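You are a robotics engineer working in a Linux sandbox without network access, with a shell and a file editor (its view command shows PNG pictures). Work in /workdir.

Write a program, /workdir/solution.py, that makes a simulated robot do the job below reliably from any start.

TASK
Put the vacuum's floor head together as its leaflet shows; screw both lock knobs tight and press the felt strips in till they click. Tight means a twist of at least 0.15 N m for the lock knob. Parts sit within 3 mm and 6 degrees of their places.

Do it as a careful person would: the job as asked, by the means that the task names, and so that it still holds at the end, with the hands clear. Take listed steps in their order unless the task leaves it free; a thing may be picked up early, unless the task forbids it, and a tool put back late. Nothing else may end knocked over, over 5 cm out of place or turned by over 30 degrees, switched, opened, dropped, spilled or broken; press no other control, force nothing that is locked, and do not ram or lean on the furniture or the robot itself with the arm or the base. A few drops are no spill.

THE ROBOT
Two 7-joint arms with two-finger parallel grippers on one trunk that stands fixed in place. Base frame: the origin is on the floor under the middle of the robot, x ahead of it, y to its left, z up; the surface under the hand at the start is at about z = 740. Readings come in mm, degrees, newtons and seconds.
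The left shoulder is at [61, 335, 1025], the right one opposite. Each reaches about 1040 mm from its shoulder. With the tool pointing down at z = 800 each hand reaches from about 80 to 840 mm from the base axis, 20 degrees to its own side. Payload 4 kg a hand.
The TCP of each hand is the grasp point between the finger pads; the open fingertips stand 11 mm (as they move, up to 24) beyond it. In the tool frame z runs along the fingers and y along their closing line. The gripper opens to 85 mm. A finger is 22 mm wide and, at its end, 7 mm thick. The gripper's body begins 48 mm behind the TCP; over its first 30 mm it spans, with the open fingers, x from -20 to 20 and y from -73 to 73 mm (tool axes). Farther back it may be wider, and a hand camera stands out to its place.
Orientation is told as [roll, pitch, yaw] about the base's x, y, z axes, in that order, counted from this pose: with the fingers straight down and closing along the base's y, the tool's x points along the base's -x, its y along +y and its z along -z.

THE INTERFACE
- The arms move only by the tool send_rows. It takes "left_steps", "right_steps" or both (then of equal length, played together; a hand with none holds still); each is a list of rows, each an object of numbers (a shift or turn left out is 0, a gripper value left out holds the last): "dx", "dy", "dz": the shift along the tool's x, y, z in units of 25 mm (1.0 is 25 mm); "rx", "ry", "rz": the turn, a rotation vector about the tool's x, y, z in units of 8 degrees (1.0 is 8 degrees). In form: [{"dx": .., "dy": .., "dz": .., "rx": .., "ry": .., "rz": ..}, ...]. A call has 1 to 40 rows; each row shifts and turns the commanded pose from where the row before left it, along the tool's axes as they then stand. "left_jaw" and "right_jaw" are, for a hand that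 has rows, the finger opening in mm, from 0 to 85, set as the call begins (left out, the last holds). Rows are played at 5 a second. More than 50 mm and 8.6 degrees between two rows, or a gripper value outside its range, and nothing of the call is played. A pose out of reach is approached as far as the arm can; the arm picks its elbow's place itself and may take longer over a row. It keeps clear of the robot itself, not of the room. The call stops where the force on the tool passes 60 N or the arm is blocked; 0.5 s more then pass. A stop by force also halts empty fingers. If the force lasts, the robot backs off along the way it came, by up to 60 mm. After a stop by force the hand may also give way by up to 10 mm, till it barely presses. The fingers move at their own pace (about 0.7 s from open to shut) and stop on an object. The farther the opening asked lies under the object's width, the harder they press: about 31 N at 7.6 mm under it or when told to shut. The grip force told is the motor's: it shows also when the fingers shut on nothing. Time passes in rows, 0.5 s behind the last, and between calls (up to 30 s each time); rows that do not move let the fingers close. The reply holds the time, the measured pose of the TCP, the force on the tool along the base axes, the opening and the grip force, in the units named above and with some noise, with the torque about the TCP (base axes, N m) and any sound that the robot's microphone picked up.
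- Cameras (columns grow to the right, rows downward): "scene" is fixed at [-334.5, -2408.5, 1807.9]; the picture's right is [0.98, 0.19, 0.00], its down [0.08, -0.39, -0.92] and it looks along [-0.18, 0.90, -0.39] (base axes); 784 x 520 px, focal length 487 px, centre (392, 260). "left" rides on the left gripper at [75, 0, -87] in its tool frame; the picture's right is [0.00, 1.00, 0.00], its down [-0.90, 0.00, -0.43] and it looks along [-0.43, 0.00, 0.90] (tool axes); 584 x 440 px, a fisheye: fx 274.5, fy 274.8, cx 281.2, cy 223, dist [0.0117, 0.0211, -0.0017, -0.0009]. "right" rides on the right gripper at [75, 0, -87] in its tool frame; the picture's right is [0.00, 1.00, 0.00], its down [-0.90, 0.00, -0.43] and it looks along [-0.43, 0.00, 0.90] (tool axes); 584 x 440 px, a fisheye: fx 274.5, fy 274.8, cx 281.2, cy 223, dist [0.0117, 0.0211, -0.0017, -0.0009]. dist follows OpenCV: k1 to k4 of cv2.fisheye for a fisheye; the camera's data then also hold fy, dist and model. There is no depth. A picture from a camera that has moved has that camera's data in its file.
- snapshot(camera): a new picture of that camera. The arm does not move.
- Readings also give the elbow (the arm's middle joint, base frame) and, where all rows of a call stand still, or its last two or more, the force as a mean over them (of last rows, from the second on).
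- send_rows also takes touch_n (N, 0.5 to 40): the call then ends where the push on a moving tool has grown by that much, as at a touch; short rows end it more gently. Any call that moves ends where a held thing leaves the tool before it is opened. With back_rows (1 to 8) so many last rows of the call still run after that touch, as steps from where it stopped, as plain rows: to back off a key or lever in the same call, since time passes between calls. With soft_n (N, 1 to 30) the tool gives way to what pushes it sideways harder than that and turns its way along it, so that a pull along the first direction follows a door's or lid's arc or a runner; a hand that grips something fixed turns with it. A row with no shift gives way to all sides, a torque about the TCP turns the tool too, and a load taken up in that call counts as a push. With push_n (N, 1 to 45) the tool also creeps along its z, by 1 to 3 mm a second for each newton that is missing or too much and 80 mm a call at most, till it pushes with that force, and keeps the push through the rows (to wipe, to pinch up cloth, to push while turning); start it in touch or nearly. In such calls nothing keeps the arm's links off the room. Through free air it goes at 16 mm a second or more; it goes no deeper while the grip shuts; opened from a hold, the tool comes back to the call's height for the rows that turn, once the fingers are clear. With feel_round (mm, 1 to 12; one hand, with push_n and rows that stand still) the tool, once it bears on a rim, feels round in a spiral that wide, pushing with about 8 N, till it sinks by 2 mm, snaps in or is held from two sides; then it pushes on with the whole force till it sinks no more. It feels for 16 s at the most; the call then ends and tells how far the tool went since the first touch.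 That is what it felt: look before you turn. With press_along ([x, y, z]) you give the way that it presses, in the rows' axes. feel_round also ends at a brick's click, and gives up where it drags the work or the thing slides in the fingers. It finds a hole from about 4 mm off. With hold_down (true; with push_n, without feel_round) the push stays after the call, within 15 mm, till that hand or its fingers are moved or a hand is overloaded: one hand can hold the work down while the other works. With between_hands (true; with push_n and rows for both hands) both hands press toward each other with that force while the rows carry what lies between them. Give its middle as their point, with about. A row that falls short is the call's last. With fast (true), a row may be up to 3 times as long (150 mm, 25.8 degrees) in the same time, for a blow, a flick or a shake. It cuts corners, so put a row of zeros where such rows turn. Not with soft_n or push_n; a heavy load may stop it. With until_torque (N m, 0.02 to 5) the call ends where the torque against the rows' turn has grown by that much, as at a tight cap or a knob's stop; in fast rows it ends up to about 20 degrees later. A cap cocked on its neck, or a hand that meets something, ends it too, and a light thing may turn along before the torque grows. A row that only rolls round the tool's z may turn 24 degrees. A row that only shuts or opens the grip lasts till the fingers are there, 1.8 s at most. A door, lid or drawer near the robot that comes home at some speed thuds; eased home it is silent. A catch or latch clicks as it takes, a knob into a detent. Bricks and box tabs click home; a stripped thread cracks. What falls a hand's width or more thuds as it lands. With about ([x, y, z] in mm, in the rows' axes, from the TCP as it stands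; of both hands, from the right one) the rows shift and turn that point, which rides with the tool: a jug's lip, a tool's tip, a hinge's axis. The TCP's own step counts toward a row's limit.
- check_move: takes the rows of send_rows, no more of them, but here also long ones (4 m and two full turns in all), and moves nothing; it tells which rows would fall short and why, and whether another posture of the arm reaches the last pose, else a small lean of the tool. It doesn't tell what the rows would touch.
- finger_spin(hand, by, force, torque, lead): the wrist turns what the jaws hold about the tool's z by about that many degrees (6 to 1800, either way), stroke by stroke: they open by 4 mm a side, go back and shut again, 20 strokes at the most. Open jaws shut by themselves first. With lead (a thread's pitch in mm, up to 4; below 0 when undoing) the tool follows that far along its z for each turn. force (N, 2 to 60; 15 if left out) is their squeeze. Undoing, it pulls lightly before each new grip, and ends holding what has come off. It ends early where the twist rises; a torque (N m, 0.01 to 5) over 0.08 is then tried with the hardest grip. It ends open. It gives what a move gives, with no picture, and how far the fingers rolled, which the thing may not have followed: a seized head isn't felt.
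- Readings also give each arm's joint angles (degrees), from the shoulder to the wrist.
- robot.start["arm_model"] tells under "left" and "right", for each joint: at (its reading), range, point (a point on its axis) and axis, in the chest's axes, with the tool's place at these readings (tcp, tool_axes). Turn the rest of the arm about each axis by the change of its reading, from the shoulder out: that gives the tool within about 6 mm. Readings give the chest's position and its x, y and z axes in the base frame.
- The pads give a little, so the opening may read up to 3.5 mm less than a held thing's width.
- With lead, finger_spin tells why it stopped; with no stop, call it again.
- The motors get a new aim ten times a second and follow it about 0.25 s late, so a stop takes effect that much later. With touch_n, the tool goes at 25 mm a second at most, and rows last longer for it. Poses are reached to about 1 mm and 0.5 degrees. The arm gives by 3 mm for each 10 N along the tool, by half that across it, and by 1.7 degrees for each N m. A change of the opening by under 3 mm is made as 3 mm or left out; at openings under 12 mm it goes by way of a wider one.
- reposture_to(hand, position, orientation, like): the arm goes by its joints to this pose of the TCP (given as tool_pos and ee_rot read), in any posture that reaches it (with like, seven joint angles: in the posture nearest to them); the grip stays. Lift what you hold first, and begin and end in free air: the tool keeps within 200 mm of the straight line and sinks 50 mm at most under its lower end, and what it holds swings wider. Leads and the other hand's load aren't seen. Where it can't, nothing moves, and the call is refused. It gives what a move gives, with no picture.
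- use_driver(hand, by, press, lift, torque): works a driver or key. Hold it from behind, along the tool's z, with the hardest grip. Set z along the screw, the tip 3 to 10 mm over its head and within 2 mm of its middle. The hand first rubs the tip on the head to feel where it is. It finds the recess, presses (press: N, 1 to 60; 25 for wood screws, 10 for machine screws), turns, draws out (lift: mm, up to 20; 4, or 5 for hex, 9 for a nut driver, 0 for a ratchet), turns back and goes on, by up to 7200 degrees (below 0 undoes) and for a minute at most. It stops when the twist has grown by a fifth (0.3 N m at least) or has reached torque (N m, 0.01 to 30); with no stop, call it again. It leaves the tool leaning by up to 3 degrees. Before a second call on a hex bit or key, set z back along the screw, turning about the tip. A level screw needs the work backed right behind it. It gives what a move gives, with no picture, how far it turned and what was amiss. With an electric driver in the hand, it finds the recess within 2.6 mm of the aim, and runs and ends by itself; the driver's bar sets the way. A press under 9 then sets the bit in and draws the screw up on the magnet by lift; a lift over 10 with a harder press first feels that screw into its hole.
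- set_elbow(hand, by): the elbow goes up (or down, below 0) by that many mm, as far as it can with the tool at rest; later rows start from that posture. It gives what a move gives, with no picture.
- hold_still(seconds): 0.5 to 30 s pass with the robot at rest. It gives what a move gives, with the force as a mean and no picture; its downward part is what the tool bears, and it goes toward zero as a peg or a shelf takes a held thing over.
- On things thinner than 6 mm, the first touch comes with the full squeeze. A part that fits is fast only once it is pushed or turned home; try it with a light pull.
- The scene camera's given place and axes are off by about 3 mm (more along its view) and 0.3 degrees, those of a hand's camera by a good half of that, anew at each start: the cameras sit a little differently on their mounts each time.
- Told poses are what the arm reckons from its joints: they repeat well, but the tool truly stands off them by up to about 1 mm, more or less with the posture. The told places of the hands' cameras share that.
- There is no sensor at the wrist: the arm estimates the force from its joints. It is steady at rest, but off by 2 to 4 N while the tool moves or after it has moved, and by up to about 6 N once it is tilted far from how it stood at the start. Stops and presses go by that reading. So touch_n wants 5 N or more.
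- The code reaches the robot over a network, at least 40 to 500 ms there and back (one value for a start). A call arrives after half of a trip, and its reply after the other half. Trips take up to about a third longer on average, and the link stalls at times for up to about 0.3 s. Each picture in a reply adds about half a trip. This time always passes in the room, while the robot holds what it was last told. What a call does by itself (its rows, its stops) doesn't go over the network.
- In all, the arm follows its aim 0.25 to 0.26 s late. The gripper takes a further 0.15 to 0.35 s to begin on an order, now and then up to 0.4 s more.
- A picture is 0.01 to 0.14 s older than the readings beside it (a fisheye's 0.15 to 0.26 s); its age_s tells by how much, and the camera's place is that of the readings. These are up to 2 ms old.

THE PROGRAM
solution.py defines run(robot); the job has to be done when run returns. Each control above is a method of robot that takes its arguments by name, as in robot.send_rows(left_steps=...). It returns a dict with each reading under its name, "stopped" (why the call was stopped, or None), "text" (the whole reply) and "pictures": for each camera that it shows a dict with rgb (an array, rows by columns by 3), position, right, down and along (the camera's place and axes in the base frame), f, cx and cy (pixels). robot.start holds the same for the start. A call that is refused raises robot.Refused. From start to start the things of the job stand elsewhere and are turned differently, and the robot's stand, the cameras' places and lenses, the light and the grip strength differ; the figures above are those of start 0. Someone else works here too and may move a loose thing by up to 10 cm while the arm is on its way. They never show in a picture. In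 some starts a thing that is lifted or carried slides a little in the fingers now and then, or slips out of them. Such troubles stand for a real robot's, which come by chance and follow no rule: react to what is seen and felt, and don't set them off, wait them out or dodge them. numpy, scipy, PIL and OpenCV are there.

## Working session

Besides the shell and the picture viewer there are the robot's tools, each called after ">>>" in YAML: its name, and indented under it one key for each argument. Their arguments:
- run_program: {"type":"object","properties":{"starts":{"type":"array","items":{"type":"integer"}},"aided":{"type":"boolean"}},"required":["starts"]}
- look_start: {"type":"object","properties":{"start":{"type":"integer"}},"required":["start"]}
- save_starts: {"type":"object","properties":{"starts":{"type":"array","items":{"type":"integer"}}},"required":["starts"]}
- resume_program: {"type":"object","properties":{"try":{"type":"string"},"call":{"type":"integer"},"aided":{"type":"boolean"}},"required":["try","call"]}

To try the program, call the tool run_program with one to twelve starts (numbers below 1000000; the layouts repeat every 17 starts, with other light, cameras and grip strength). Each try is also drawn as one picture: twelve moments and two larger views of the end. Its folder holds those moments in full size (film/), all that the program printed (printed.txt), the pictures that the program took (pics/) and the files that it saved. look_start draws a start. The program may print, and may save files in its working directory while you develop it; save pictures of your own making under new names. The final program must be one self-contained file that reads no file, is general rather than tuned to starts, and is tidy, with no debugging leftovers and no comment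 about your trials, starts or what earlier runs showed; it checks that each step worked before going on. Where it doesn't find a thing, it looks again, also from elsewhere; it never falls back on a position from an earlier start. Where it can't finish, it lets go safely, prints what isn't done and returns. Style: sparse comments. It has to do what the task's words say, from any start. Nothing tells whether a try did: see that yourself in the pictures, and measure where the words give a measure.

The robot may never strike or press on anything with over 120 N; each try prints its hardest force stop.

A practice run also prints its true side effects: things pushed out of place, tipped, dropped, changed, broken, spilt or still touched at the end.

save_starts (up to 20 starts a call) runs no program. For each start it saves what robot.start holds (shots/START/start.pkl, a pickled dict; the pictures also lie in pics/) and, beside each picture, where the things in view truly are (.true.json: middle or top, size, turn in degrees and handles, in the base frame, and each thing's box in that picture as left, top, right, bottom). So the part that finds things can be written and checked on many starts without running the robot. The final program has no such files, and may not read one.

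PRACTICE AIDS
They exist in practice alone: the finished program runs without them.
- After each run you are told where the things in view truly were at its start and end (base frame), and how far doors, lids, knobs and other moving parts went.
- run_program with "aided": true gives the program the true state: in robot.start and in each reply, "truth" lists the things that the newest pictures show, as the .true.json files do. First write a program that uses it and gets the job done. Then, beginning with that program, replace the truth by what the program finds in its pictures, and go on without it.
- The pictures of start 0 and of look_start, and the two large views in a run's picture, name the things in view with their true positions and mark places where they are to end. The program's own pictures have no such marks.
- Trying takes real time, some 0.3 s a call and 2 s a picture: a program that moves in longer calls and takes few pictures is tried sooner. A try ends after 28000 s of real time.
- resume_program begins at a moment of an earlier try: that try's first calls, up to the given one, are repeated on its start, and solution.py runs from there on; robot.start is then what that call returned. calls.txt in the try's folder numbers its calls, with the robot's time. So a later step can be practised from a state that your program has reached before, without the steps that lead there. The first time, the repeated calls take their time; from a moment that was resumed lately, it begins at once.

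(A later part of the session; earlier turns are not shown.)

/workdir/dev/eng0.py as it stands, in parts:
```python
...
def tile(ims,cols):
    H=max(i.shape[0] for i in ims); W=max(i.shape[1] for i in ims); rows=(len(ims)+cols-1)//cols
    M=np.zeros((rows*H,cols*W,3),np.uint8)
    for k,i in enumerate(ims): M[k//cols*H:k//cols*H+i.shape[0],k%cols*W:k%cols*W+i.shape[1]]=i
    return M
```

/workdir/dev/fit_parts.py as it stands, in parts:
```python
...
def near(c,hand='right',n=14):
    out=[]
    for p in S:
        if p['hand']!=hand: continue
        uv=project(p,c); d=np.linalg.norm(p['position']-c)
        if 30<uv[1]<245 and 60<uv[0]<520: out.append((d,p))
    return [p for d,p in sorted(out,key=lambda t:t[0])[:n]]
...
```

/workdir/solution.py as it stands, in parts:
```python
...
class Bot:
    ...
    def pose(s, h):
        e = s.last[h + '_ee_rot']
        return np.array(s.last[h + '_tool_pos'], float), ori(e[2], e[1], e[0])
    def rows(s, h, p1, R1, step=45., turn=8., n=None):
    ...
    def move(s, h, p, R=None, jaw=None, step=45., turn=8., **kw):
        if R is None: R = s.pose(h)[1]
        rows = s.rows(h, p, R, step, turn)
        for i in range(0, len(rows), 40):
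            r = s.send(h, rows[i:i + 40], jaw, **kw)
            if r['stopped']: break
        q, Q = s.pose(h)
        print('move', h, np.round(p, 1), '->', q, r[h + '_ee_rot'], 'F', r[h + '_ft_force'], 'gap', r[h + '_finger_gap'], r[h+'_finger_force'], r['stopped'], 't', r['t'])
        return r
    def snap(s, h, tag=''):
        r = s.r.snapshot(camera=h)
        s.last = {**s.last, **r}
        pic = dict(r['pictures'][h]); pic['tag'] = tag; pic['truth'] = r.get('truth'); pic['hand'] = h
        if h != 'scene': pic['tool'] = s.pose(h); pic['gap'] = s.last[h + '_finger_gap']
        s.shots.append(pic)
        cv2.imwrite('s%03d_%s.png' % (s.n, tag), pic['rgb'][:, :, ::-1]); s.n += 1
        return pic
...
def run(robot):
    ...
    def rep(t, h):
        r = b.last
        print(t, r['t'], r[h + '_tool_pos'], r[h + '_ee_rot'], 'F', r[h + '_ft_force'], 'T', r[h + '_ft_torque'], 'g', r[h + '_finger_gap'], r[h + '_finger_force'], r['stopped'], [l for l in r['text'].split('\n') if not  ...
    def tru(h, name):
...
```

```bash
mkdir -p /workdir/dev/src && cd /workdir/dev/src && cat > 10_geometry.py <<'EOF'
"""Puts the vacuum's floor head together in the order of its leaflet.

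The hand cameras are calibrated on the shell. Each part is then found by its colours and edges, gripped,
measured in the hand together with its seat, let down by touch and checked. Units: mm, degrees, N.
"""
import itertools
from collections import namedtuple
from functools import lru_cache

import cv2
import numpy as np
from scipy.optimize import least_squares
from scipy.spatial.transform import Rotation

X, Y, Z = np.eye(3)
norm = np.linalg.norm


class Trouble(Exception):
    """A step did not work out."""


# Poses, as 4 x 4 matrices

def frame(axes=np.eye(3), origin=(0, 0, 0)):
    pose = np.eye(4)
    pose[:3, :3], pose[:3, 3] = axes, origin
    return pose


def shift(x=0, y=0, z=0):
    return frame(origin=(x, y, z))


def twist(v):
    return frame(Rotation.from_rotvec(v[3:], degrees=True).as_matrix(), v[:3])


def untwist(pose):
    return np.r_[pose[:3, 3], Rotation.from_matrix(pose[:3, :3]).as_rotvec(degrees=True)]


def turn(axis, degrees):
    return twist(np.r_[0, 0, 0, np.asarray(axis) * degrees])


def inv(pose):
    return frame(pose[:3, :3].T, -pose[:3, :3].T @ pose[:3, 3])


def apply(pose, points):
    return np.asarray(points) @ pose[:3, :3].T + pose[:3, 3]


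def turned(pose, rotation):
    """The pose turned about its own origin by a rotation given in base axes."""
    return frame(rotation[:3, :3] @ pose[:3, :3], pose[:3, 3])


def unit(v):
    return v / (norm(v, axis=-1, keepdims=True) + 1e-12)


def angle(a, b):
    return np.degrees(np.arccos(np.clip(unit(a) @ unit(b), -1, 1)))


def swing(a, b):
    """The shortest turn from direction a to direction b."""
    return turn(unit(np.cross(a, b)), angle(a, b))


def wrap(degrees):
    return (degrees + 180) % 360 - 180


def heading(v):
    return np.degrees(np.arctan2(v[1], v[0]))


def yaw_of(pose):
    return heading(pose[:3, 0])


def level(pose):
    return frame(turn(Z, yaw_of(pose))[:3, :3], pose[:3, 3])


DOWN = turn(Y, 180)


def tool_pose(position, yaw, lean=(0, 0, 0)):
    return twist(np.r_[position, lean]) @ turn(Z, yaw) @ DOWN


def yaw_and_lean(tool):
    lean = swing(-Z, tool[:3, 2])
    return yaw_of(inv(lean) @ tool @ DOWN), untwist(lean)[3:]


EOF
cat > 20_shapes.py <<'EOF'
# Shapes, made of boxes and rods

Solid = namedtuple('Solid', 'lo hi axis colour sharp')


def box(xs, ys, zs, colour=None, sharp=True):
    ends = np.sort(np.array([xs, ys, zs], float))
    return Solid(ends[:, 0], ends[:, 1], -1, colour, sharp)


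def rod(axis, middle, radius, ends, colour=None, sharp=True):
    spans = [(c - radius, c + radius) for c in middle]
    spans.insert(axis, ends)
    return box(*spans, colour, sharp)._replace(axis=axis)


def span(middle, half):
    return middle - half, middle + half


def fence(x, y, a, b, wall, zs, colour, sharp=True):
    return [solid for s in (-1, 1) for solid in (
        box(span(x, a + wall), (y + s * b, y + s * (b + wall)), zs, colour, sharp),
        box((x + s * a, x + s * (a + wall)), span(y, b), zs, colour, sharp))]


def forks(x, y, apart, size, slot, zs, colour):
    """Two slotted posts that carry an axle; zs are their foot, the slot's floor and their top."""
    solids = []
    for ys in (span(y - apart, size[1]), span(y + apart, size[1])):
        solids.append(box(span(x, size[0]), ys, zs[:2], colour))
        solids += [box((x + s * slot, x + s * size[0]), ys, zs[1:], colour) for s in (-1, 1)]
    return solids


class Shape:
    def __init__(self, solids, step=2.0):
        self.solids, self.step = solids, step
        lo, hi = np.array([s.lo for s in solids]), np.array([s.hi for s in solids])
        self.middles, self.halves = (lo + hi) / 2, (hi - lo) / 2
        axes = np.array([s.axis for s in solids])
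        self.rods = axes >= 0
        self.across = (np.arange(3) != axes[:, None]) & self.rods[:, None]
        self.lo, self.hi = lo.min(0), hi.max(0)
        self.middle, self.radius = (self.lo + self.hi) / 2, norm(self.hi - self.lo) / 2
        self.edge_points, self.edge_ways = self._creases()
        self.skin, self.normals, self.areas, self.colours = self._skin()

    def distance(self, points):
        offset = np.abs(points[:, None] - self.middles)
        q = offset - self.halves
        if self.rods.any():
            radial = norm(offset * self.across, axis=2) - (self.halves * self.across).max(1)
            q = np.where(self.across, radial[..., None], q)
        outer = np.maximum(q, 0) ** 2 * np.where(self.across, 0.5, 1)
        return (np.sqrt(outer.sum(2)) + np.minimum(q.max(2), 0)).min(1)

    def hides(self, eye, points):
        """Which of the points lie behind the shape, seen from the eye."""
        halves = np.maximum(self.halves - 0.05, 0.01)
        o = (eye - self.middles) / halves
        d = (points - eye)[:, None] / halves
        d = np.where(np.abs(d) < 1e-9, 1e-9, d)
        near, far = ((-np.sign(d) - o) / d).max(2), ((np.sign(d) - o) / d).min(2)
        r = self.rods
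        if r.any():
            dr, origin = d[:, r] * self.across[r], o[r] * self.across[r]
            a, b = (dr * dr).sum(2), (dr * origin).sum(2)
            square = b * b - a * ((origin * origin).sum(1) - 1)
            root = np.sqrt(np.maximum(square, 0))
            near[:, r] = np.maximum(near[:, r], (-b - root) / a)
            far[:, r] = np.where(square > 0, np.minimum(far[:, r], (root - b) / a), -1)
        return ((near < far) & (far > 0) & (near < 0.999)).any(1)

    def edges(self, eye):
        """Points and directions of the creases and outlines that the eye sees."""
        points, ways = [self.edge_points], [self.edge_ways]
        for solid, middle, half in zip(self.solids, self.middles, self.halves):
            if solid.axis < 0 or not solid.sharp:
                continue
            along, radius = np.eye(3)[solid.axis], half[solid.axis - 1]
            sight = (eye - middle) * (1 - along)
            cos = radius / max(norm(sight), 1e-6)
            if cos < 0.9:
                line = middle + self._ticks(half[solid.axis])[:, None] * along
                for s in (-1, 1):
                    out = cos * unit(sight) + s * np.sqrt(1 - cos * cos) * np.cross(along, unit(sight))
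                    points.append(line + radius * out)
                    ways.append(np.tile(along, (len(line), 1)))
        points, ways = np.vstack(points), np.vstack(ways)
        seen = ~self.hides(eye, points)
        return points[seen], ways[seen]

    def _ticks(self, half, step=None):
        n = max(1, round(2 * half / (step or self.step)))
        return ((np.arange(n) + 0.5) / n * 2 - 1) * half

    def _ring(self, axis, radius, step):
        t = np.linspace(0, 2 * np.pi, max(8, int(2 * np.pi * radius / step)), endpoint=False)[:, None]
        return np.cos(t) * np.eye(3)[axis - 2] + np.sin(t) * np.eye(3)[axis - 1]

    def _creases(self):
        points, ways, sides = [np.empty((0, 3))], [np.empty((0, 3))], [np.empty((0, 3))]
        for solid, middle, half in zip(self.solids, self.middles, self.halves):
            if solid.sharp and solid.axis < 0:
                for k, p, q in itertools.product(range(3), (-1, 1), (-1, 1)):
                    a, b, c = np.eye(3)[[k, k - 2, k - 1]]
                    points.append(middle + (p * b + q * c) * half + self._ticks(half[k])[:, None] * a)
                    ways.append(np.tile(a, (len(points[-1]), 1)))
                    sides.append(np.tile(b, (len(points[-1]), 1)))
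            elif solid.sharp:
                a, radius = np.eye(3)[solid.axis], half[solid.axis - 1]
                ring = self._ring(solid.axis, radius, self.step)
                for end in (-1, 1):
                    points.append(middle + end * a * half + radius * ring)
                    ways.append(np.cross(a, ring))
                    sides.append(ring)
        points, ways, sides = np.vstack(points), np.vstack(ways), np.vstack(sides)
        filled = sum(self.distance(points + 0.15 * (p * sides + q * np.cross(ways, sides))) < 0
                     for p in (-1, 1) for q in (-1, 1))
        return points[filled % 2 == 1], ways[filled % 2 == 1]

    def _skin(self):
        step = 1.5 * self.step
        points, normals, areas, colours = [], [], [], []

        def add(p, n, area, colour):
            points.append(p)
            normals.append(np.broadcast_to(n, p.shape))
            areas.extend([area] * len(p))
            colours.extend([colour or ''] * len(p))

        for solid, middle, half in zip(self.solids, self.middles, self.halves):
            for k in range(3) if solid.axis < 0 else [solid.axis]:
                a, b, c = np.eye(3)[[k, k - 2, k - 1]]
                u, v = np.meshgrid(self._ticks(half[k - 2], step), self._ticks(half[k - 1], step))
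                face = u.reshape(-1, 1) * b + v.reshape(-1, 1) * c
                area = 4 * half[k - 2] * half[k - 1] / len(face)
                if solid.axis >= 0:
                    radius = half[k - 1]
                    face = face[norm(face, axis=1) < radius]
                    ring, ticks = self._ring(k, radius, step), self._ticks(half[k], step)
                    for t in ticks:
                        add(middle + t * a + radius * ring, ring,
                            4 * np.pi * radius * half[k] / len(ring) / len(ticks), solid.colour)
                for end in (-1, 1):
                    add(middle + end * a * half + face, end * a, area, solid.colour)
        points, normals = np.vstack(points), np.vstack(normals)
        outer = self.distance(points + 0.2 * normals) > 0
        return points[outer], normals[outer], np.array(areas)[outer], np.array(colours)[outer]


Body = namedtuple('Body', 'shape pose')


def tip_depth(gap):
    """How far the fingertips stand beyond the TCP; they swing forward as they shut."""
    return np.sqrt(57.15 ** 2 - (min(gap, 85) / 2 - 5.35) ** 2) - 32.4


@lru_cache(maxsize=None)
def gripper(gap):
    h, tip = gap / 2, tip_depth(gap)
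    solids = [box((-20, 20), (-40, 40), (-78, -50)), box((-40, 40), (-45, 45), (-200, -78)),
              box((40, 100), (-25, 25), (-135, -92))]
    for s in (-1, 1):
        solids += [box((-11, 11), (s * h, s * (h + 7.2)), (tip - 38, tip)),
                   box((-7.5, 7.5), (s * (h + 7.2), s * (h + 12.8)), (tip - 38, tip - 5.5)),
                   box((-16, 16), (s * (h + 1), s * (h + 20)), (tip - 44, tip - 38)),
                   box((-18, 18), (s * h, s * (h + 32)), (tip - 56, tip - 44)),
                   box((-19.5, 19.5), (s * min(h, 20), s * max(h + 32, h / 2 + 50)), (tip - 75, tip - 56)),
                   box((-19.5, 19.5), (s * 10, s * 73), (-95, tip - 75))]
    return Shape([solid._replace(sharp=False) for solid in solids], step=12)


def shell_shape():
    """Origin under the middle of the box, x toward the neck, z up."""
    c = 'purple'
    solids = fence(0, 0, 61.1, 122.2, 2.85, (0.8, 39.7), c) + [box((-61.1, 61.1), (-122.2, 122.2), (0.8, 4), c)]
    solids += fence(33, 0, 24.5, 19.5, 3, (4, 9), c, False) + fence(25, -62, 13.4, 20.4, 2.5, (4, 21.5), c, False)
    solids += [box((11.6, 38.4), (-82.4, -41.6), (4, 16.5), c, False),
               box((63.95, 117.5), (-21.8, 21.8), (0.8, 39.2), c), box((63.95, 117.5), (-51.8, 51.8), (0.8, 4), c),
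               rod(0, (0, 21), 16, (117.5, 146), 'grey', False)]
    solids += forks(6.6, -94, 5.24, (5.85, 1.8), 2.9, (4, 24.3, 29.7), c)
    for s in (-1, 1):
        solids += fence(-18, s * 110, 11.45, 6.45, 2.3, (4, 15.6), c)
        solids += forks(-50, s * 70, 12.6, (5.8, 2.05), 2.65, (4, 34.6, 39.6), c)
        solids += forks(90, s * 38, 9.85, (6.7, 2.15), 3.5, (4, 31.7, 35.4), c)
        solids += [rod(2, (48, s * 100), 7.1, (4, 40), c), rod(2, (48, s * 100), 3.05, (40, 52.8), 'grey')]
    return Shape(solids, step=4)


def plate_shape():
    c, zs = 'grey', (0, 3)
    solids = [box(xs, ys, zs, c) for xs, ys in (
        ((-1.1, 64), (-125.2, 125.2)), ((-39.25, -35), (-125.2, 125.2)), ((-64, -61.1), (-125.2, 125.2)),
        ((-61.1, -39.25), (-58.65, 58.65)), ((64, 118), (-29.75, 29.75)))]
    solids.append(box((13.2, 20.6), (-13.7, 13.7), (3, 12), c))
    for s in (-1, 1):
        solids += [box(xs, (s * ys[0], s * ys[1]), zs, c) for xs, ys in (
            ((-35, -1.1), (86.7, 125.2)), ((-61.1, -39.25), (81.5, 125.2)), ((64, 118), (46.5, 52.1)),
            ((114.9, 118), (29.75, 46.5)), ((64, 65.3), (29.75, 46.5)))]
        solids += fence(17, s * 58, 6.3, 30.3, 2, (3, 5), c, False) + [rod(2, (48, s * 100), 3, (3, 3.2), 'black')]
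    return Shape(solids, step=4)


SHELL, PLATE = shell_shape(), plate_shape()
THROAT = Shape([box((-23.9, 23.9), (s * 16.2, s * 18.9), (0, 34.8), 'teal') for s in (-1, 1)] + [
    box((-23.9, 23.9), (-16.2, 16.2), (0, 3), 'teal'), box((0, 23.9), (-16.2, 16.2), (32.3, 34.8), 'teal'),
    box((21, 22), (-16.2, 16.2), (3, 32.3), 'teal', False)])
MOTOR = Shape([box((-12.4, 12.4), (-19.6, 16.7), (0.7, 19.3), 'steel'),
               box((-12.6, 12.6), (16.7, 19.6), (0.4, 19.6), 'black'),
               rod(1, (0, 10), 1.2, (-29.2, -19.6), 'steel', False), rod(1, (0, 10), 5.2, (-35.2, -29.2), 'brass')])
BLOCK = Shape([box((-11, 11), (-6, 6), (0, 19.6), 'white')] + [
    box((s * 3.5, s * 11), (-6, 6), (19.6, 34.9), 'white') for s in (-1, 1)], step=1.5)
IDLER = Shape([rod(1, (0, 0), 11.4, (-2.85, 2.85), 'orange'), rod(1, (0, 0), 2, (-7.3, 7.3), 'steel', False)], step=1.2)
ROLLER = Shape([rod(1, (0, 0), 9.7, (-9.85, 9.85), 'yellow'), rod(1, (0, 0), 2, (-14.8, 14.8), 'steel', False)],
               step=1.5)
WHEEL = Shape([rod(1, (0, 0), 23.7, (-6.6, 6.6), 'black'), rod(1, (0, 0), 15.2, (-6.85, 6.85), 'grey'),
               rod(1, (0, 0), 2.9, (-12.2, 12.2), 'steel', False)])
BRUSH = Shape([rod(1, (0, 0), 13.7, (-84.3, 96.3), 'brush'), rod(1, (0, 0), 2.9, (-117, 117), 'steel'),
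               rod(1, (0, 0), 11, (-97.3, -91), 'white'), rod(1, (0, 0), 5.75, (-91, 103.3), 'white')], step=2.5)
KNOB = Shape([rod(2, (0, 0), 12.55, (0.2, 11.6), 'blue'), rod(2, (0, 0), 3, (0, 11.8), 'black')], step=1.5)
FELT = Shape([box((-5.8, 5.8), (-29.8, 29.8), (0, 4), 'black'), box((-5.75, 5.75), (-29.7, 29.7), (4, 9.3), 'red')])


EOF
cat > 30_view.py <<'EOF'
# Pictures

def tints(rgb):
    """Per pixel: red over green, blue over green and brightness, as logarithms."""
    v = np.log(cv2.GaussianBlur(rgb.astype(np.float32), (0, 0), 0.7) + 6)
    return np.dstack([v[..., 0] - v[..., 1], v[..., 2] - v[..., 1], v.max(2)])


def wood_tint(rgb):
    """The board's tint in a picture: it tells the camera's colour cast and exposure."""
    v = tints(rgb)[::3, ::3].reshape(-1, 3)
    v = v[v[:, 2] > 4.3]
    tint = np.array([0.19, -0.33, 5.1])
    for reach in (0.14, 0.1, 0.07, 0.07):
        near = v[norm(v[:, :2] - tint[:2], axis=1) < reach]
        if len(near) > 100:
            tint = np.median(near, axis=0)
    return tint


def lookup(image, uv):
    uv = uv.astype(np.float32)
    return cv2.remap(image, uv[..., 0], uv[..., 1], cv2.INTER_LINEAR, borderMode=cv2.BORDER_REPLICATE)


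class View:
    """A hand camera's picture, with the poses of camera and tool."""

    def __init__(self, picture, tool, gap, mount, wood):
        self.rgb, self.tool, self.gap, self.wood = picture['rgb'], tool, gap, wood
        axes = np.stack([picture['right'], picture['down'], picture['along']], 1)
        self.told = frame(Rotation.from_matrix(axes).as_matrix(), picture['position'])
        self.pose = self.told @ mount
        self.eye = self.pose[:3, 3]
        self.focal = np.array([picture['f'], picture.get('fy', picture['f'])])
        self.centre = np.array([picture['cx'], picture['cy']])
        self.dist = np.asarray(picture['dist'])
        self.shades = (self.rgb.astype(np.float32) / 128 + 0.03) ** 0.65 * 160
        self.open = self._unobstructed()
        self._classes = None

    def _stretch(self, theta):
        t, k = theta * theta, self.dist
        return 1 + t * (k[0] + t * (k[1] + t * (k[2] + t * k[3])))

    def project(self, points):
        p = (np.asarray(points) - self.eye) @ self.pose[:3, :3]
        r = np.hypot(p[..., 0], p[..., 1]) + 1e-9
        theta = np.minimum(np.arctan2(r, p[..., 2]), 1.5)
        return self.centre + self.focal * p[..., :2] * (theta * self._stretch(theta) / r)[..., None]

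    def rays(self, uv):
        q = (np.asarray(uv) - self.centre) / self.focal
        r = norm(q, axis=-1, keepdims=True) + 1e-9
        theta = r
        for _ in range(5):
            theta = r / self._stretch(theta)
        return np.concatenate([q / r * np.sin(theta), np.cos(theta)], -1) @ self.pose[:3, :3].T

    def at_height(self, uv, z):
        rays = self.rays(uv)
        return self.eye + rays * (z - self.eye[2]) / np.minimum(rays[..., 2:], -0.05)

    def _unobstructed(self):
        mask = np.zeros(self.rgb.shape[:2], np.uint8)
        cv2.circle(mask, tuple(int(c) for c in self.centre), 288, 1, -1)
        mask[:4], mask[-4:], mask[:, :4], mask[:, -4:] = 0, 0, 0, 0
        hand = gripper(round(self.gap))
        corners = np.array(list(itertools.product((-1, 0, 1), repeat=3)))
        for middle, half in zip(hand.middles[3:], hand.halves[3:]):
            uv = self.project(apply(self.tool, middle + corners * (half + 0.4)))
            cv2.fillConvexPoly(mask, cv2.convexHull(np.round(uv).astype(np.int32)), 0)
        mask[int(self.project(apply(self.tool, (0, 0, -42)))[1]):] = 0
        return mask

    def pixels(self, uv):
        height, width = self.open.shape
        return (np.clip(uv[..., 1] + 0.5, 0, height - 1).astype(int),
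                np.clip(uv[..., 0] + 0.5, 0, width - 1).astype(int))

    def shows(self, points):
        return self.open[self.pixels(self.project(points))] > 0

    def hidden(self, points, bodies):
        out = np.zeros(len(points), bool)
        for shape, pose in bodies:
            back = inv(pose)
            eye, local = apply(back, self.eye), apply(back, points)
            near = norm(np.cross(unit(local - eye), shape.middle - eye), axis=1) < shape.radius
            if near.any():
                out[near] |= shape.hides(eye, local[near])
        return out

    def edges(self, body, others=()):
        """The body's visible edge points: place, pixel, normal in the picture and px per mm across the edge."""
        points, ways = body.shape.edges(apply(inv(body.pose), self.eye))
        points, ways = apply(body.pose, points), ways @ body.pose[:3, :3].T
        across = np.cross(unit(points - self.eye), ways)
        keep = (norm(across, axis=1) > 0.2) & self.shows(points) & ~self.hidden(points, others)
        points, ways, across = points[keep], ways[keep], across[keep]
        uv = self.project(points)
        normals = unit(self.project(points + 0.1 * ways) - uv)[:, ::-1] * (1, -1)
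        gain = ((self.project(points + 0.1 * unit(across)) - uv) * normals).sum(1) * 10
        return points, uv, normals, unit(across) * gain[:, None], norm(across, axis=1)

    def edge_offsets(self, uv, normals, spread):
        """Distance to the likeliest edge in the picture along each normal, and how clear that edge is."""
        reach = max(2.0, 2.5 * spread)
        steps = np.arange(-reach - 1, reach + 1.01, 0.5)
        line = uv[:, None] + steps[:, None] * normals[:, None]
        beside = normals[:, None, ::-1] * (1.5, -1.5)
        profile = sum(lookup(self.shades, line + k * beside) for k in (-1, 0, 1)) / 3
        slope = norm(profile[:, 2:] - profile[:, :-2], axis=2)
        inner, steps = slope[:, 1:-1], steps[2:-2]
        peaks = (inner >= slope[:, 2:]) & (inner > slope[:, :-2])
        merit = peaks * np.minimum(inner, 25) * np.exp(-0.5 * (steps / spread / 1.5) ** 2)
        rows, best = np.arange(len(uv)), merit.argmax(1)
        a, b, c = (slope[rows, best + k] for k in range(3))
        clear = (merit.max(1) > 0) * np.clip((b - 3) / 10, 0, 1)
        return np.where(clear > 0, steps[best] + 0.25 * (a - c) / np.minimum(a - 2 * b + c, -1e-6), 0), clear

    def colour(self, name):
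        """Per pixel, the log likelihood of a colour class."""
        if self._classes is None:
            self._classes = {'tints': (tints(self.rgb) - self.wood).astype(np.float32)}
        if name not in self._classes:
            v, total = self._classes['tints'], 1e-4
            for weight, *values in COLOURS[name]:
                scale = np.zeros((3, 3), np.float32)
                scale[np.tril_indices(3)] = values[3:]
                w = (v - np.float32(values[:3])) @ scale
                total = total + weight * np.prod(np.diag(scale)) * np.exp(-0.5 * (w * w).sum(2))
            self._classes[name] = np.log(total).astype(np.float32)
        return self._classes[name]

    def odds(self, name, against=('wood', 'green')):
        """Per pixel, from -1 to 1: is it this colour rather than one of the others?"""
        own = self.colour(name)
        if (name, against) not in self._classes:
            rival = np.max([self.colour(other) for other in against if other != name], axis=0)
            self._classes[name, against] = np.tanh((own - np.maximum(rival, -5)) / 3) * self.open
        return self._classes[name, against]


def fit(body, views, others=(), slack=(5, 5, 5, 10, 10, 10), spreads=(3, 2, 1.4, 1, 0.8), about=None, start=None):
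    """Moves the body until its edges lie on the pictures' edges.

    slack says how far it may be from the given pose, in the frame `about`. Returns the pose and the share of
    its edges that the pictures bear out.
    """
    shape, given = body
    about = given @ shift(*shape.middle) if about is None else about
    prior = 1 / np.square(slack, dtype=float)
    v = np.zeros(6) if start is None else untwist(inv(about) @ start @ inv(given) @ about)
    pose, support = about @ twist(v) @ inv(about) @ given, 0.0
    for spread in spreads:
        matrix, vector, borne, count = np.diag(prior), -prior * v, 0.0, 1e-6
        centre, axes = apply(about, v[:3]), about[:3, :3]
        for view in views:
            points, uv, normals, gain, length = view.edges(Body(shape, pose), others)
            if len(points) < 4:
                continue
            offsets, clear = view.edge_offsets(uv, normals, spread)
            weights = length * clear / (1 + (offsets / spread / 0.7) ** 2) * min(0.7, 150 / len(points)) / spread ** 2
            rows = np.c_[gain @ axes, np.cross(points - centre, gain) @ axes * np.pi / 180]
            matrix += rows.T @ (rows * weights[:, None])
            vector += rows.T @ (weights * offsets)
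            borne += length @ (clear * np.exp(-0.5 * (offsets / 0.8) ** 2))
            count += length.sum()
        step = np.linalg.solve(matrix, vector)
        v = np.r_[v[:3] + step[:3], untwist(turn(step[3:], 1) @ turn(v[3:], 1))[3:]]
        pose, support = about @ twist(v) @ inv(about) @ given, borne / count
    return pose, support


EOF
cat > 50_arm.py <<'EOF'
# The arms

STILL = {'dx': 0.0}


class Arm:
    def __init__(self, robot, side):
        self.robot, self.side = robot, side
        self.out = 1 if side == 'left' else -1
        start = robot.start
        model = start['arm_model'][side]
        joints = np.array(model['point']) @ np.array(start['chest axes']) + start['chest position']
        self.shoulder = joints[1]
        self.upper, self.fore = norm(joints[3] - joints[1]), norm(joints[5] - joints[3])
        self.hand = norm(np.subtract(model['tcp'], model['point'][5]))
        self.mount = np.eye(4)
        self.wood = wood_tint(start['pictures'][side]['rgb'])
        self.read(start)
        self.aim = self.pose
        self.first_view = View(start['pictures'][side], self.pose, self.gap, self.mount, self.wood)

    def read(self, reply):
        self.reply = reply
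        roll, pitch, yaw = reply[self.side + '_ee_rot']
        self.pose = shift(*reply[self.side + '_tool_pos']) @ turn(Z, yaw) @ turn(Y, pitch) @ turn(X, roll) @ DOWN
        self.gap = reply[self.side + '_finger_gap']
        self.squeeze = reply[self.side + '_finger_force']
        self.force = np.array(reply[self.side + '_ft_force'], float)
        self.torque = np.array(reply[self.side + '_ft_torque'], float)
        self.last_joint = reply[self.side + '_joint angles'][6]
        return reply

    def wrist(self, tool):
        """Stretch of the arm (1 is straight), bend and roll of the wrist, with the elbow up."""
        centre = apply(tool, (0, 0, -self.hand))
        line = centre - self.shoulder
        length = np.clip(norm(line), 150, self.upper + self.fore - 0.01)
        way = unit(line)
        up = unit(Z - way * way[2])
        along = (self.upper ** 2 - self.fore ** 2 + length ** 2) / (2 * length)
        rise = np.sqrt(max(self.upper ** 2 - along ** 2, 0))
        elbow = self.shoulder + along * way + rise * unit(up + 0.2 * self.out * np.cross(up, way))
        forearm = unit(centre - elbow) @ tool[:3, :3]
        return norm(line) / (self.upper + self.fore), angle(forearm, Z), -heading(forearm)

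    def strain(self, tool):
        """Grows toward the limits of the arm; below 1 the pose is within them."""
        stretch, bend, roll = self.wrist(tool)
        ahead = min(tool[0, 3], apply(tool, (0, 0, -self.hand))[0])
        return max((stretch - 0.89) / 0.1, (0.55 - stretch) / 0.15, (bend - 92) / 18, (35 - bend) / 20,
                   (abs(roll) - 120) / 38, (270 - ahead) / 100, 0)

    def eased(self, tool):
        """The pose, leaning toward the shoulder as much as it takes to reach it."""
        axis = unit(np.cross(tool[:3, 3] - self.shoulder, Z))
        for lean in range(0, 40, 3):
            leaning = turned(tool, turn(axis, lean))
            if self.wrist(leaning)[0] < 0.985:
                break
        return leaning

    def send(self, rows, jaw=None, **options):
        if jaw is not None:
            options[self.side + '_jaw'] = float(np.clip(jaw, 0, 85))
        return self.read(self.robot.send_rows(**{self.side + '_steps': rows}, **options))

    def play(self, poses, jaw=None, **options):
        """Runs through the poses, a row each. Returns why it stopped early, if it did."""
        for first in range(0, len(poses), 40):
            chain = [self.aim] + poses[first:first + 40]
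            steps = [untwist(inv(a) @ b) / (25, 25, 25, 8, 8, 8) for a, b in zip(chain, chain[1:])]
            reply = self.send([dict(zip(('dx', 'dy', 'dz', 'rx', 'ry', 'rz'), map(float, s))) for s in steps],
                              jaw, **options)
            self.aim = chain[-1]
            if reply['stopped']:
                way = unit(chain[-1][:3, 3] - chain[0][:3, 3])
                self.aim = shift(*way * (way @ (self.pose - self.aim)[:3, 3])) @ self.aim
            miss = untwist(inv(self.aim) @ self.pose)
            if norm(miss[:3]) > 4 or norm(miss[3:]) > 2.5 or 'measured one' in (reply['stopped'] or ''):
                self.aim = self.pose
            if reply['stopped']:
                return reply['stopped']
        return None

    @staticmethod
    def between(a, b, step):
        """Poses along the straight line from a to b."""
        offset, rotation = b[:3, 3] - a[:3, 3], untwist(b @ inv(a))[3:]
        n = int(np.ceil(max(norm(offset) / step, norm(rotation) / 8, 1e-3)))
        return [shift(*offset * k / n) @ turned(a, turn(rotation, k / n)) for k in range(1, n + 1)]

    def move(self, goal, step=20, jaw=None, **options):
        return self.play(self.between(self.aim, goal, step), jaw, **options)

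    def route(self, a, b, step):
        """Poses from a to b, rolling the way round that the last joint allows."""
        (yaw_a, lean_a), (yaw_b, lean_b) = yaw_and_lean(a), yaw_and_lean(b)
        roll = self.wrist(a)[2]
        roll += 360 * round((-self.out * self.last_joint - roll) / 360)

        def poses(by):
            n = int(np.ceil(max(norm(b[:3, 3] - a[:3, 3]) / step, np.hypot(by, norm(lean_b - lean_a)) / 7.5, 1)))
            return [tool_pose(a[:3, 3] + (b - a)[:3, 3] * t, yaw_a + by * t, lean_a + (lean_b - lean_a) * t)
                    for t in np.arange(1, n + 1) / n]

        def final_roll(path):
            return abs(np.unwrap([roll] + [self.wrist(p)[2] for p in path], period=360)[-1])

        return min((poses(wrap(yaw_b - yaw_a) + k) for k in (0, -360, 360)), key=final_roll)

    def travel(self, goal, height, jaw=None, step=35):
        """Up to the height, across and down to the goal."""
        over = [self.eased(shift(z=max(0, height - p[2, 3])) @ p) for p in (self.aim, goal)]
        if norm((goal - self.aim)[:2, 3]) < 3 and norm(untwist(inv(goal) @ self.aim)[3:]) < 3:
            path = self.between(self.aim, goal, 20)
        else:
            path = (self.between(self.aim, over[0], 25) + self.route(*over, step) + self.between(over[1], goal, 20))
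        stopped = self.play(path + [goal], jaw)
        miss = untwist(inv(goal) @ self.pose)
        if not stopped and (norm(miss[:3]) > 4 or norm(miss[3:]) > 2.5):
            self.reposture(over[1])
            stopped = self.move(goal)
            miss = untwist(inv(goal) @ self.pose)
        if stopped or norm(miss[:3]) > 4 or norm(miss[3:]) > 2.5:
            raise Trouble(f'the {self.side} hand did not get there: {stopped or "out of reach"}')
        self.aim = self.aim @ twist(0.2 * miss)

    def reposture(self, goal):
        roll, pitch, yaw = Rotation.from_matrix((goal @ DOWN)[:3, :3]).as_euler('xyz', degrees=True)
        try:
            self.read(self.robot.reposture_to(hand=self.side, position=goal[:3, 3].tolist(),
                                              orientation=[float(roll), float(pitch), float(yaw)]))
        except self.robot.Refused as refusal:
            raise Trouble(f'the {self.side} hand cannot get there: {refusal}') from None
        self.aim = self.pose

    def jaws(self, opening):
        self.send([STILL] * 5, opening)

    def look(self):
        reply = self.read(self.robot.snapshot(camera=self.side))
        return View(reply['pictures'][self.side], self.pose, self.gap, self.mount, self.wood)

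    def viewpoint(self, target, roll, distance, slant=20, lean=(0, 0)):
        """A pose from which the camera sees the target, with about this roll of the wrist."""
        eye = (inv(self.first_view.tool) @ self.first_view.told)[:3, 3]
        spot = eye + distance * np.array([-np.sin(np.radians(slant)), 0, np.cos(np.radians(slant))])
        outward = target - self.shoulder
        tool = tool_pose(target, heading(outward) + 180 - roll) @ turn(X, lean[0]) @ turn(Y, lean[1])
        axis = unit(np.cross(outward, Z))
        poses = [turned(tool, turn(axis, extra)) @ shift(*-spot) for extra in (0, 5, -5, 10, -10, 16, -16, 22, 28, 35)]
        return next((p for p in poses if self.strain(p) < 0.9), min(poses, key=self.strain))


EOF
cd ..; cat > build.py <<'EOF'
import sys, glob
parts=sorted(glob.glob('/workdir/dev/src/[0-9]*.py'))
txt=''.join(open(p).read() for p in parts).rstrip()+'\n'
open('/workdir/dev/sol.py','w').write(txt)
for extra in sys.argv[1:]: txt+='\n\n'+open(extra).read()
open('/workdir/solution.py','w').write(txt)
EOF
cat > e6.py <<'EOF'
import pickle
def run(robot):
    shots = []
    arms = {s: Arm(robot, s) for s in ('left', 'right')}
    truth = robot.start['truth']
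    def snap(arm, tag):
        v = arm.look(); r = arm.reply
        shots.append(dict(pic=r['pictures'][arm.side], tool=v.tool, gap=v.gap, side=arm.side, wood=arm.wood, tag=tag, truth=r['truth'], joints=r[arm.side + '_joint angles'], elbow=r[arm.side + '_elbow']))
        print(tag, arm.side, np.round(arm.wrist(arm.pose), 2), r[arm.side + '_joint angles'], r['t'])
    c = np.array([t for t in truth if 'shell' in t['name']][0]['centre']) - (41, 0, 0)
    known = {}
    for side, arm in arms.items():
        other = arms['right' if side == 'left' else 'left']
        other.travel(tool_pose((380, other.out * 430, 1020), 90 * other.out), 1000)
        def see(tag, *a, **k):
            try:
                arm.travel(arm.viewpoint(*a, **k), 850); snap(arm, tag)
                for t in arm.reply['truth']: known[(t['name'], tuple(t['centre']))] = t
            except Trouble as e: print('TROUBLE', e)
        for roll, lean in ((140, (0, 0)), (90, (18, 0)), (30, (0, -20)), (-30, (0, 18)), (-90, (18, 0)), (-140, (-15, -15))):
            see('cal', c + (10, 0, 0), -arm.out * roll, 215, 15, lean)
        for dx, dy, roll in ((-100, 60, 135), (-100, 300, 135), (100, 300, 135), (100, 300, 0), (-100, 300, 0), (-100, 60, 0)):
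            see('survey', c + (dx, arm.out * dy, -25), arm.out * roll, 300, 8)
        for (name, p), t in list(known.items()):
            if name in ('bearing block', 'brush motor', 'suction throat', 'lock knob', 'felt strip') and (p[1] > 0) == (side == 'left'):
                for roll in (-120, 0, 120):
                    see(name, np.array(p), roll, 180, 22)
    pickle.dump(shots, open('shots.pkl', 'wb'))
EOF
python3 build.py e6.py; time python3 -c "import sol; print(len(sol.SHELL.edge_points), len(sol.SHELL.skin), len(sol.gripper(30).skin))"
```

```text
1850 4825 318
real	0m1.132s
user	0m0.807s
sys	0m0.234s
```

>>> run_program:
  starts: [1]
  aided: true

```text
start 1: the program crashed; ended at 32 s after 7 calls; force stops 0; side effects: none; picture: runs/007_start1/film.png
truly, at the start (base frame, mm): bearing block middle [401.0, 91.0, 746.0], turned -168.0 degrees; front roller middle [482.0, -135.0, 769.0], turned -90.0 degrees; rear wheel middle [562.0, -135.0, 776.0], turned -90.0 degrees; bearing block middle [457.0, -32.0, 766.0], turned 121.0 degrees; front roller middle [482.0, -200.0, 769.0], turned -90.0 degrees; rear wheel middle [562.0, -200.0, 776.0], turned -90.0 degrees; brush motor middle [458.0, -322.0, 759.0], turned 15.0 degrees; idler gear middle [482.0, -270.0, 769.0], turned -90.0 degrees; brush roll middle [717.0, -218.0, 773.0], turned -90.0 degrees; suction throat middle [795.0, -277.0, 762.0], turned 5.0 degrees; sole plate middle [651.0, 338.0, 769.0], turned -90.0 degrees; lock knob middle [449.0, 17.0, 755.0], turned -64.0 degrees; felt strip middle [429.0, 363.0, 751.0], turned -144.0 degrees; lock knob middle [630.0, -238.0, 755.0], turned -53.0 degrees; felt strip middle [464.0, 184.0, 754.0], turned -109.0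 degrees; floor head shell middle [640.0, 60.0, 778.0], turned -90.0 degrees
truly, at the end (base frame, mm): bearing block middle [401.0, 91.0, 746.0], turned -168.0 degrees; front roller middle [482.0, -135.0, 769.0], turned -90.0 degrees; rear wheel middle [562.0, -135.0, 776.0], turned -90.0 degrees; bearing block middle [457.0, -32.0, 766.0], turned 121.0 degrees; front roller middle [482.0, -200.0, 769.0], turned -90.0 degrees; rear wheel middle [562.0, -200.0, 776.0], turned -90.0 degrees; brush motor middle [458.0, -322.0, 759.0], turned 15.0 degrees; idler gear middle [482.0, -270.0, 769.0], turned -90.0 degrees; brush roll middle [717.0, -218.0, 773.0], turned -90.0 degrees; suction throat middle [795.0, -277.0, 762.0], turned 5.0 degrees; sole plate middle [651.0, 338.0, 769.0], turned -90.0 degrees; lock knob middle [449.0, 17.0, 755.0], turned -64.0 degrees; lock knob middle [630.0, -238.0, 755.0], turned -53.0 degrees; felt strip middle [464.0, 184.0, 754.0], turned -109.0 degrees; floor head shell middle [640.0, 60.0, 778.0], turned -90.0 degrees; floor head board middle [607.0, 60.0, 759.0], turned -90.0 degrees
Traceback (most recent call last):
  File "solution.py", line 676, in run
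    see('cal', c + (10, 0, 0), -arm.out * roll, 215, 15, lean)
    ~~~^^^^^^^^^^^^^^^^^^^^^^^^^^^^^^^^^^^^^^^^^^^^^^^^^^^^^^^
  File "solution.py", line 672, in see
    arm.travel(arm.viewpoint(*a, **k), 850); snap(arm, tag)
                                             ~~~~^^^^^^^^^^
  File "solution.py", line 662, in snap
    v = arm.look(); r = arm.reply
  File "solution.py", line 642, in look
    reply = self.read(self.robot.snapshot(camera=self.side))
  File "solution.py", line 525, in read
    roll, pitch, yaw = reply[self.side + '_ee_rot']
                       ~~~~~^^^^^^^^^^^^^^^^^^^^^^^
KeyError: 'left_ee_rot'
```

```bash
cd /workdir; ls; ls dev dev/src; cat dev/build.py
```

```text
dev
pics
runs
shots
solution.py
start0
starts.txt
dev:
build.py
cam.py
crop.py
e1.py
e2.py
e3.py
e4.py
e5.py
e6.py
eng0.py
fit_parts.py
fit_plate.py
fit_shell.py
lib0.py
mont.py
ortho.py
shellfit.pkl
sol.py
src
t1.py

dev/src:
10_geometry.py
20_shapes.py
30_view.py
50_arm.py
import sys, glob
parts=sorted(glob.glob('/workdir/dev/src/[0-9]*.py'))
txt=''.join(open(p).read() for p in parts).rstrip()+'\n'
open('/workdir/dev/sol.py','w').write(txt)
for extra in sys.argv[1:]: txt+='\n\n'+open(extra).read()
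open('/workdir/solution.py','w').write(txt)
```

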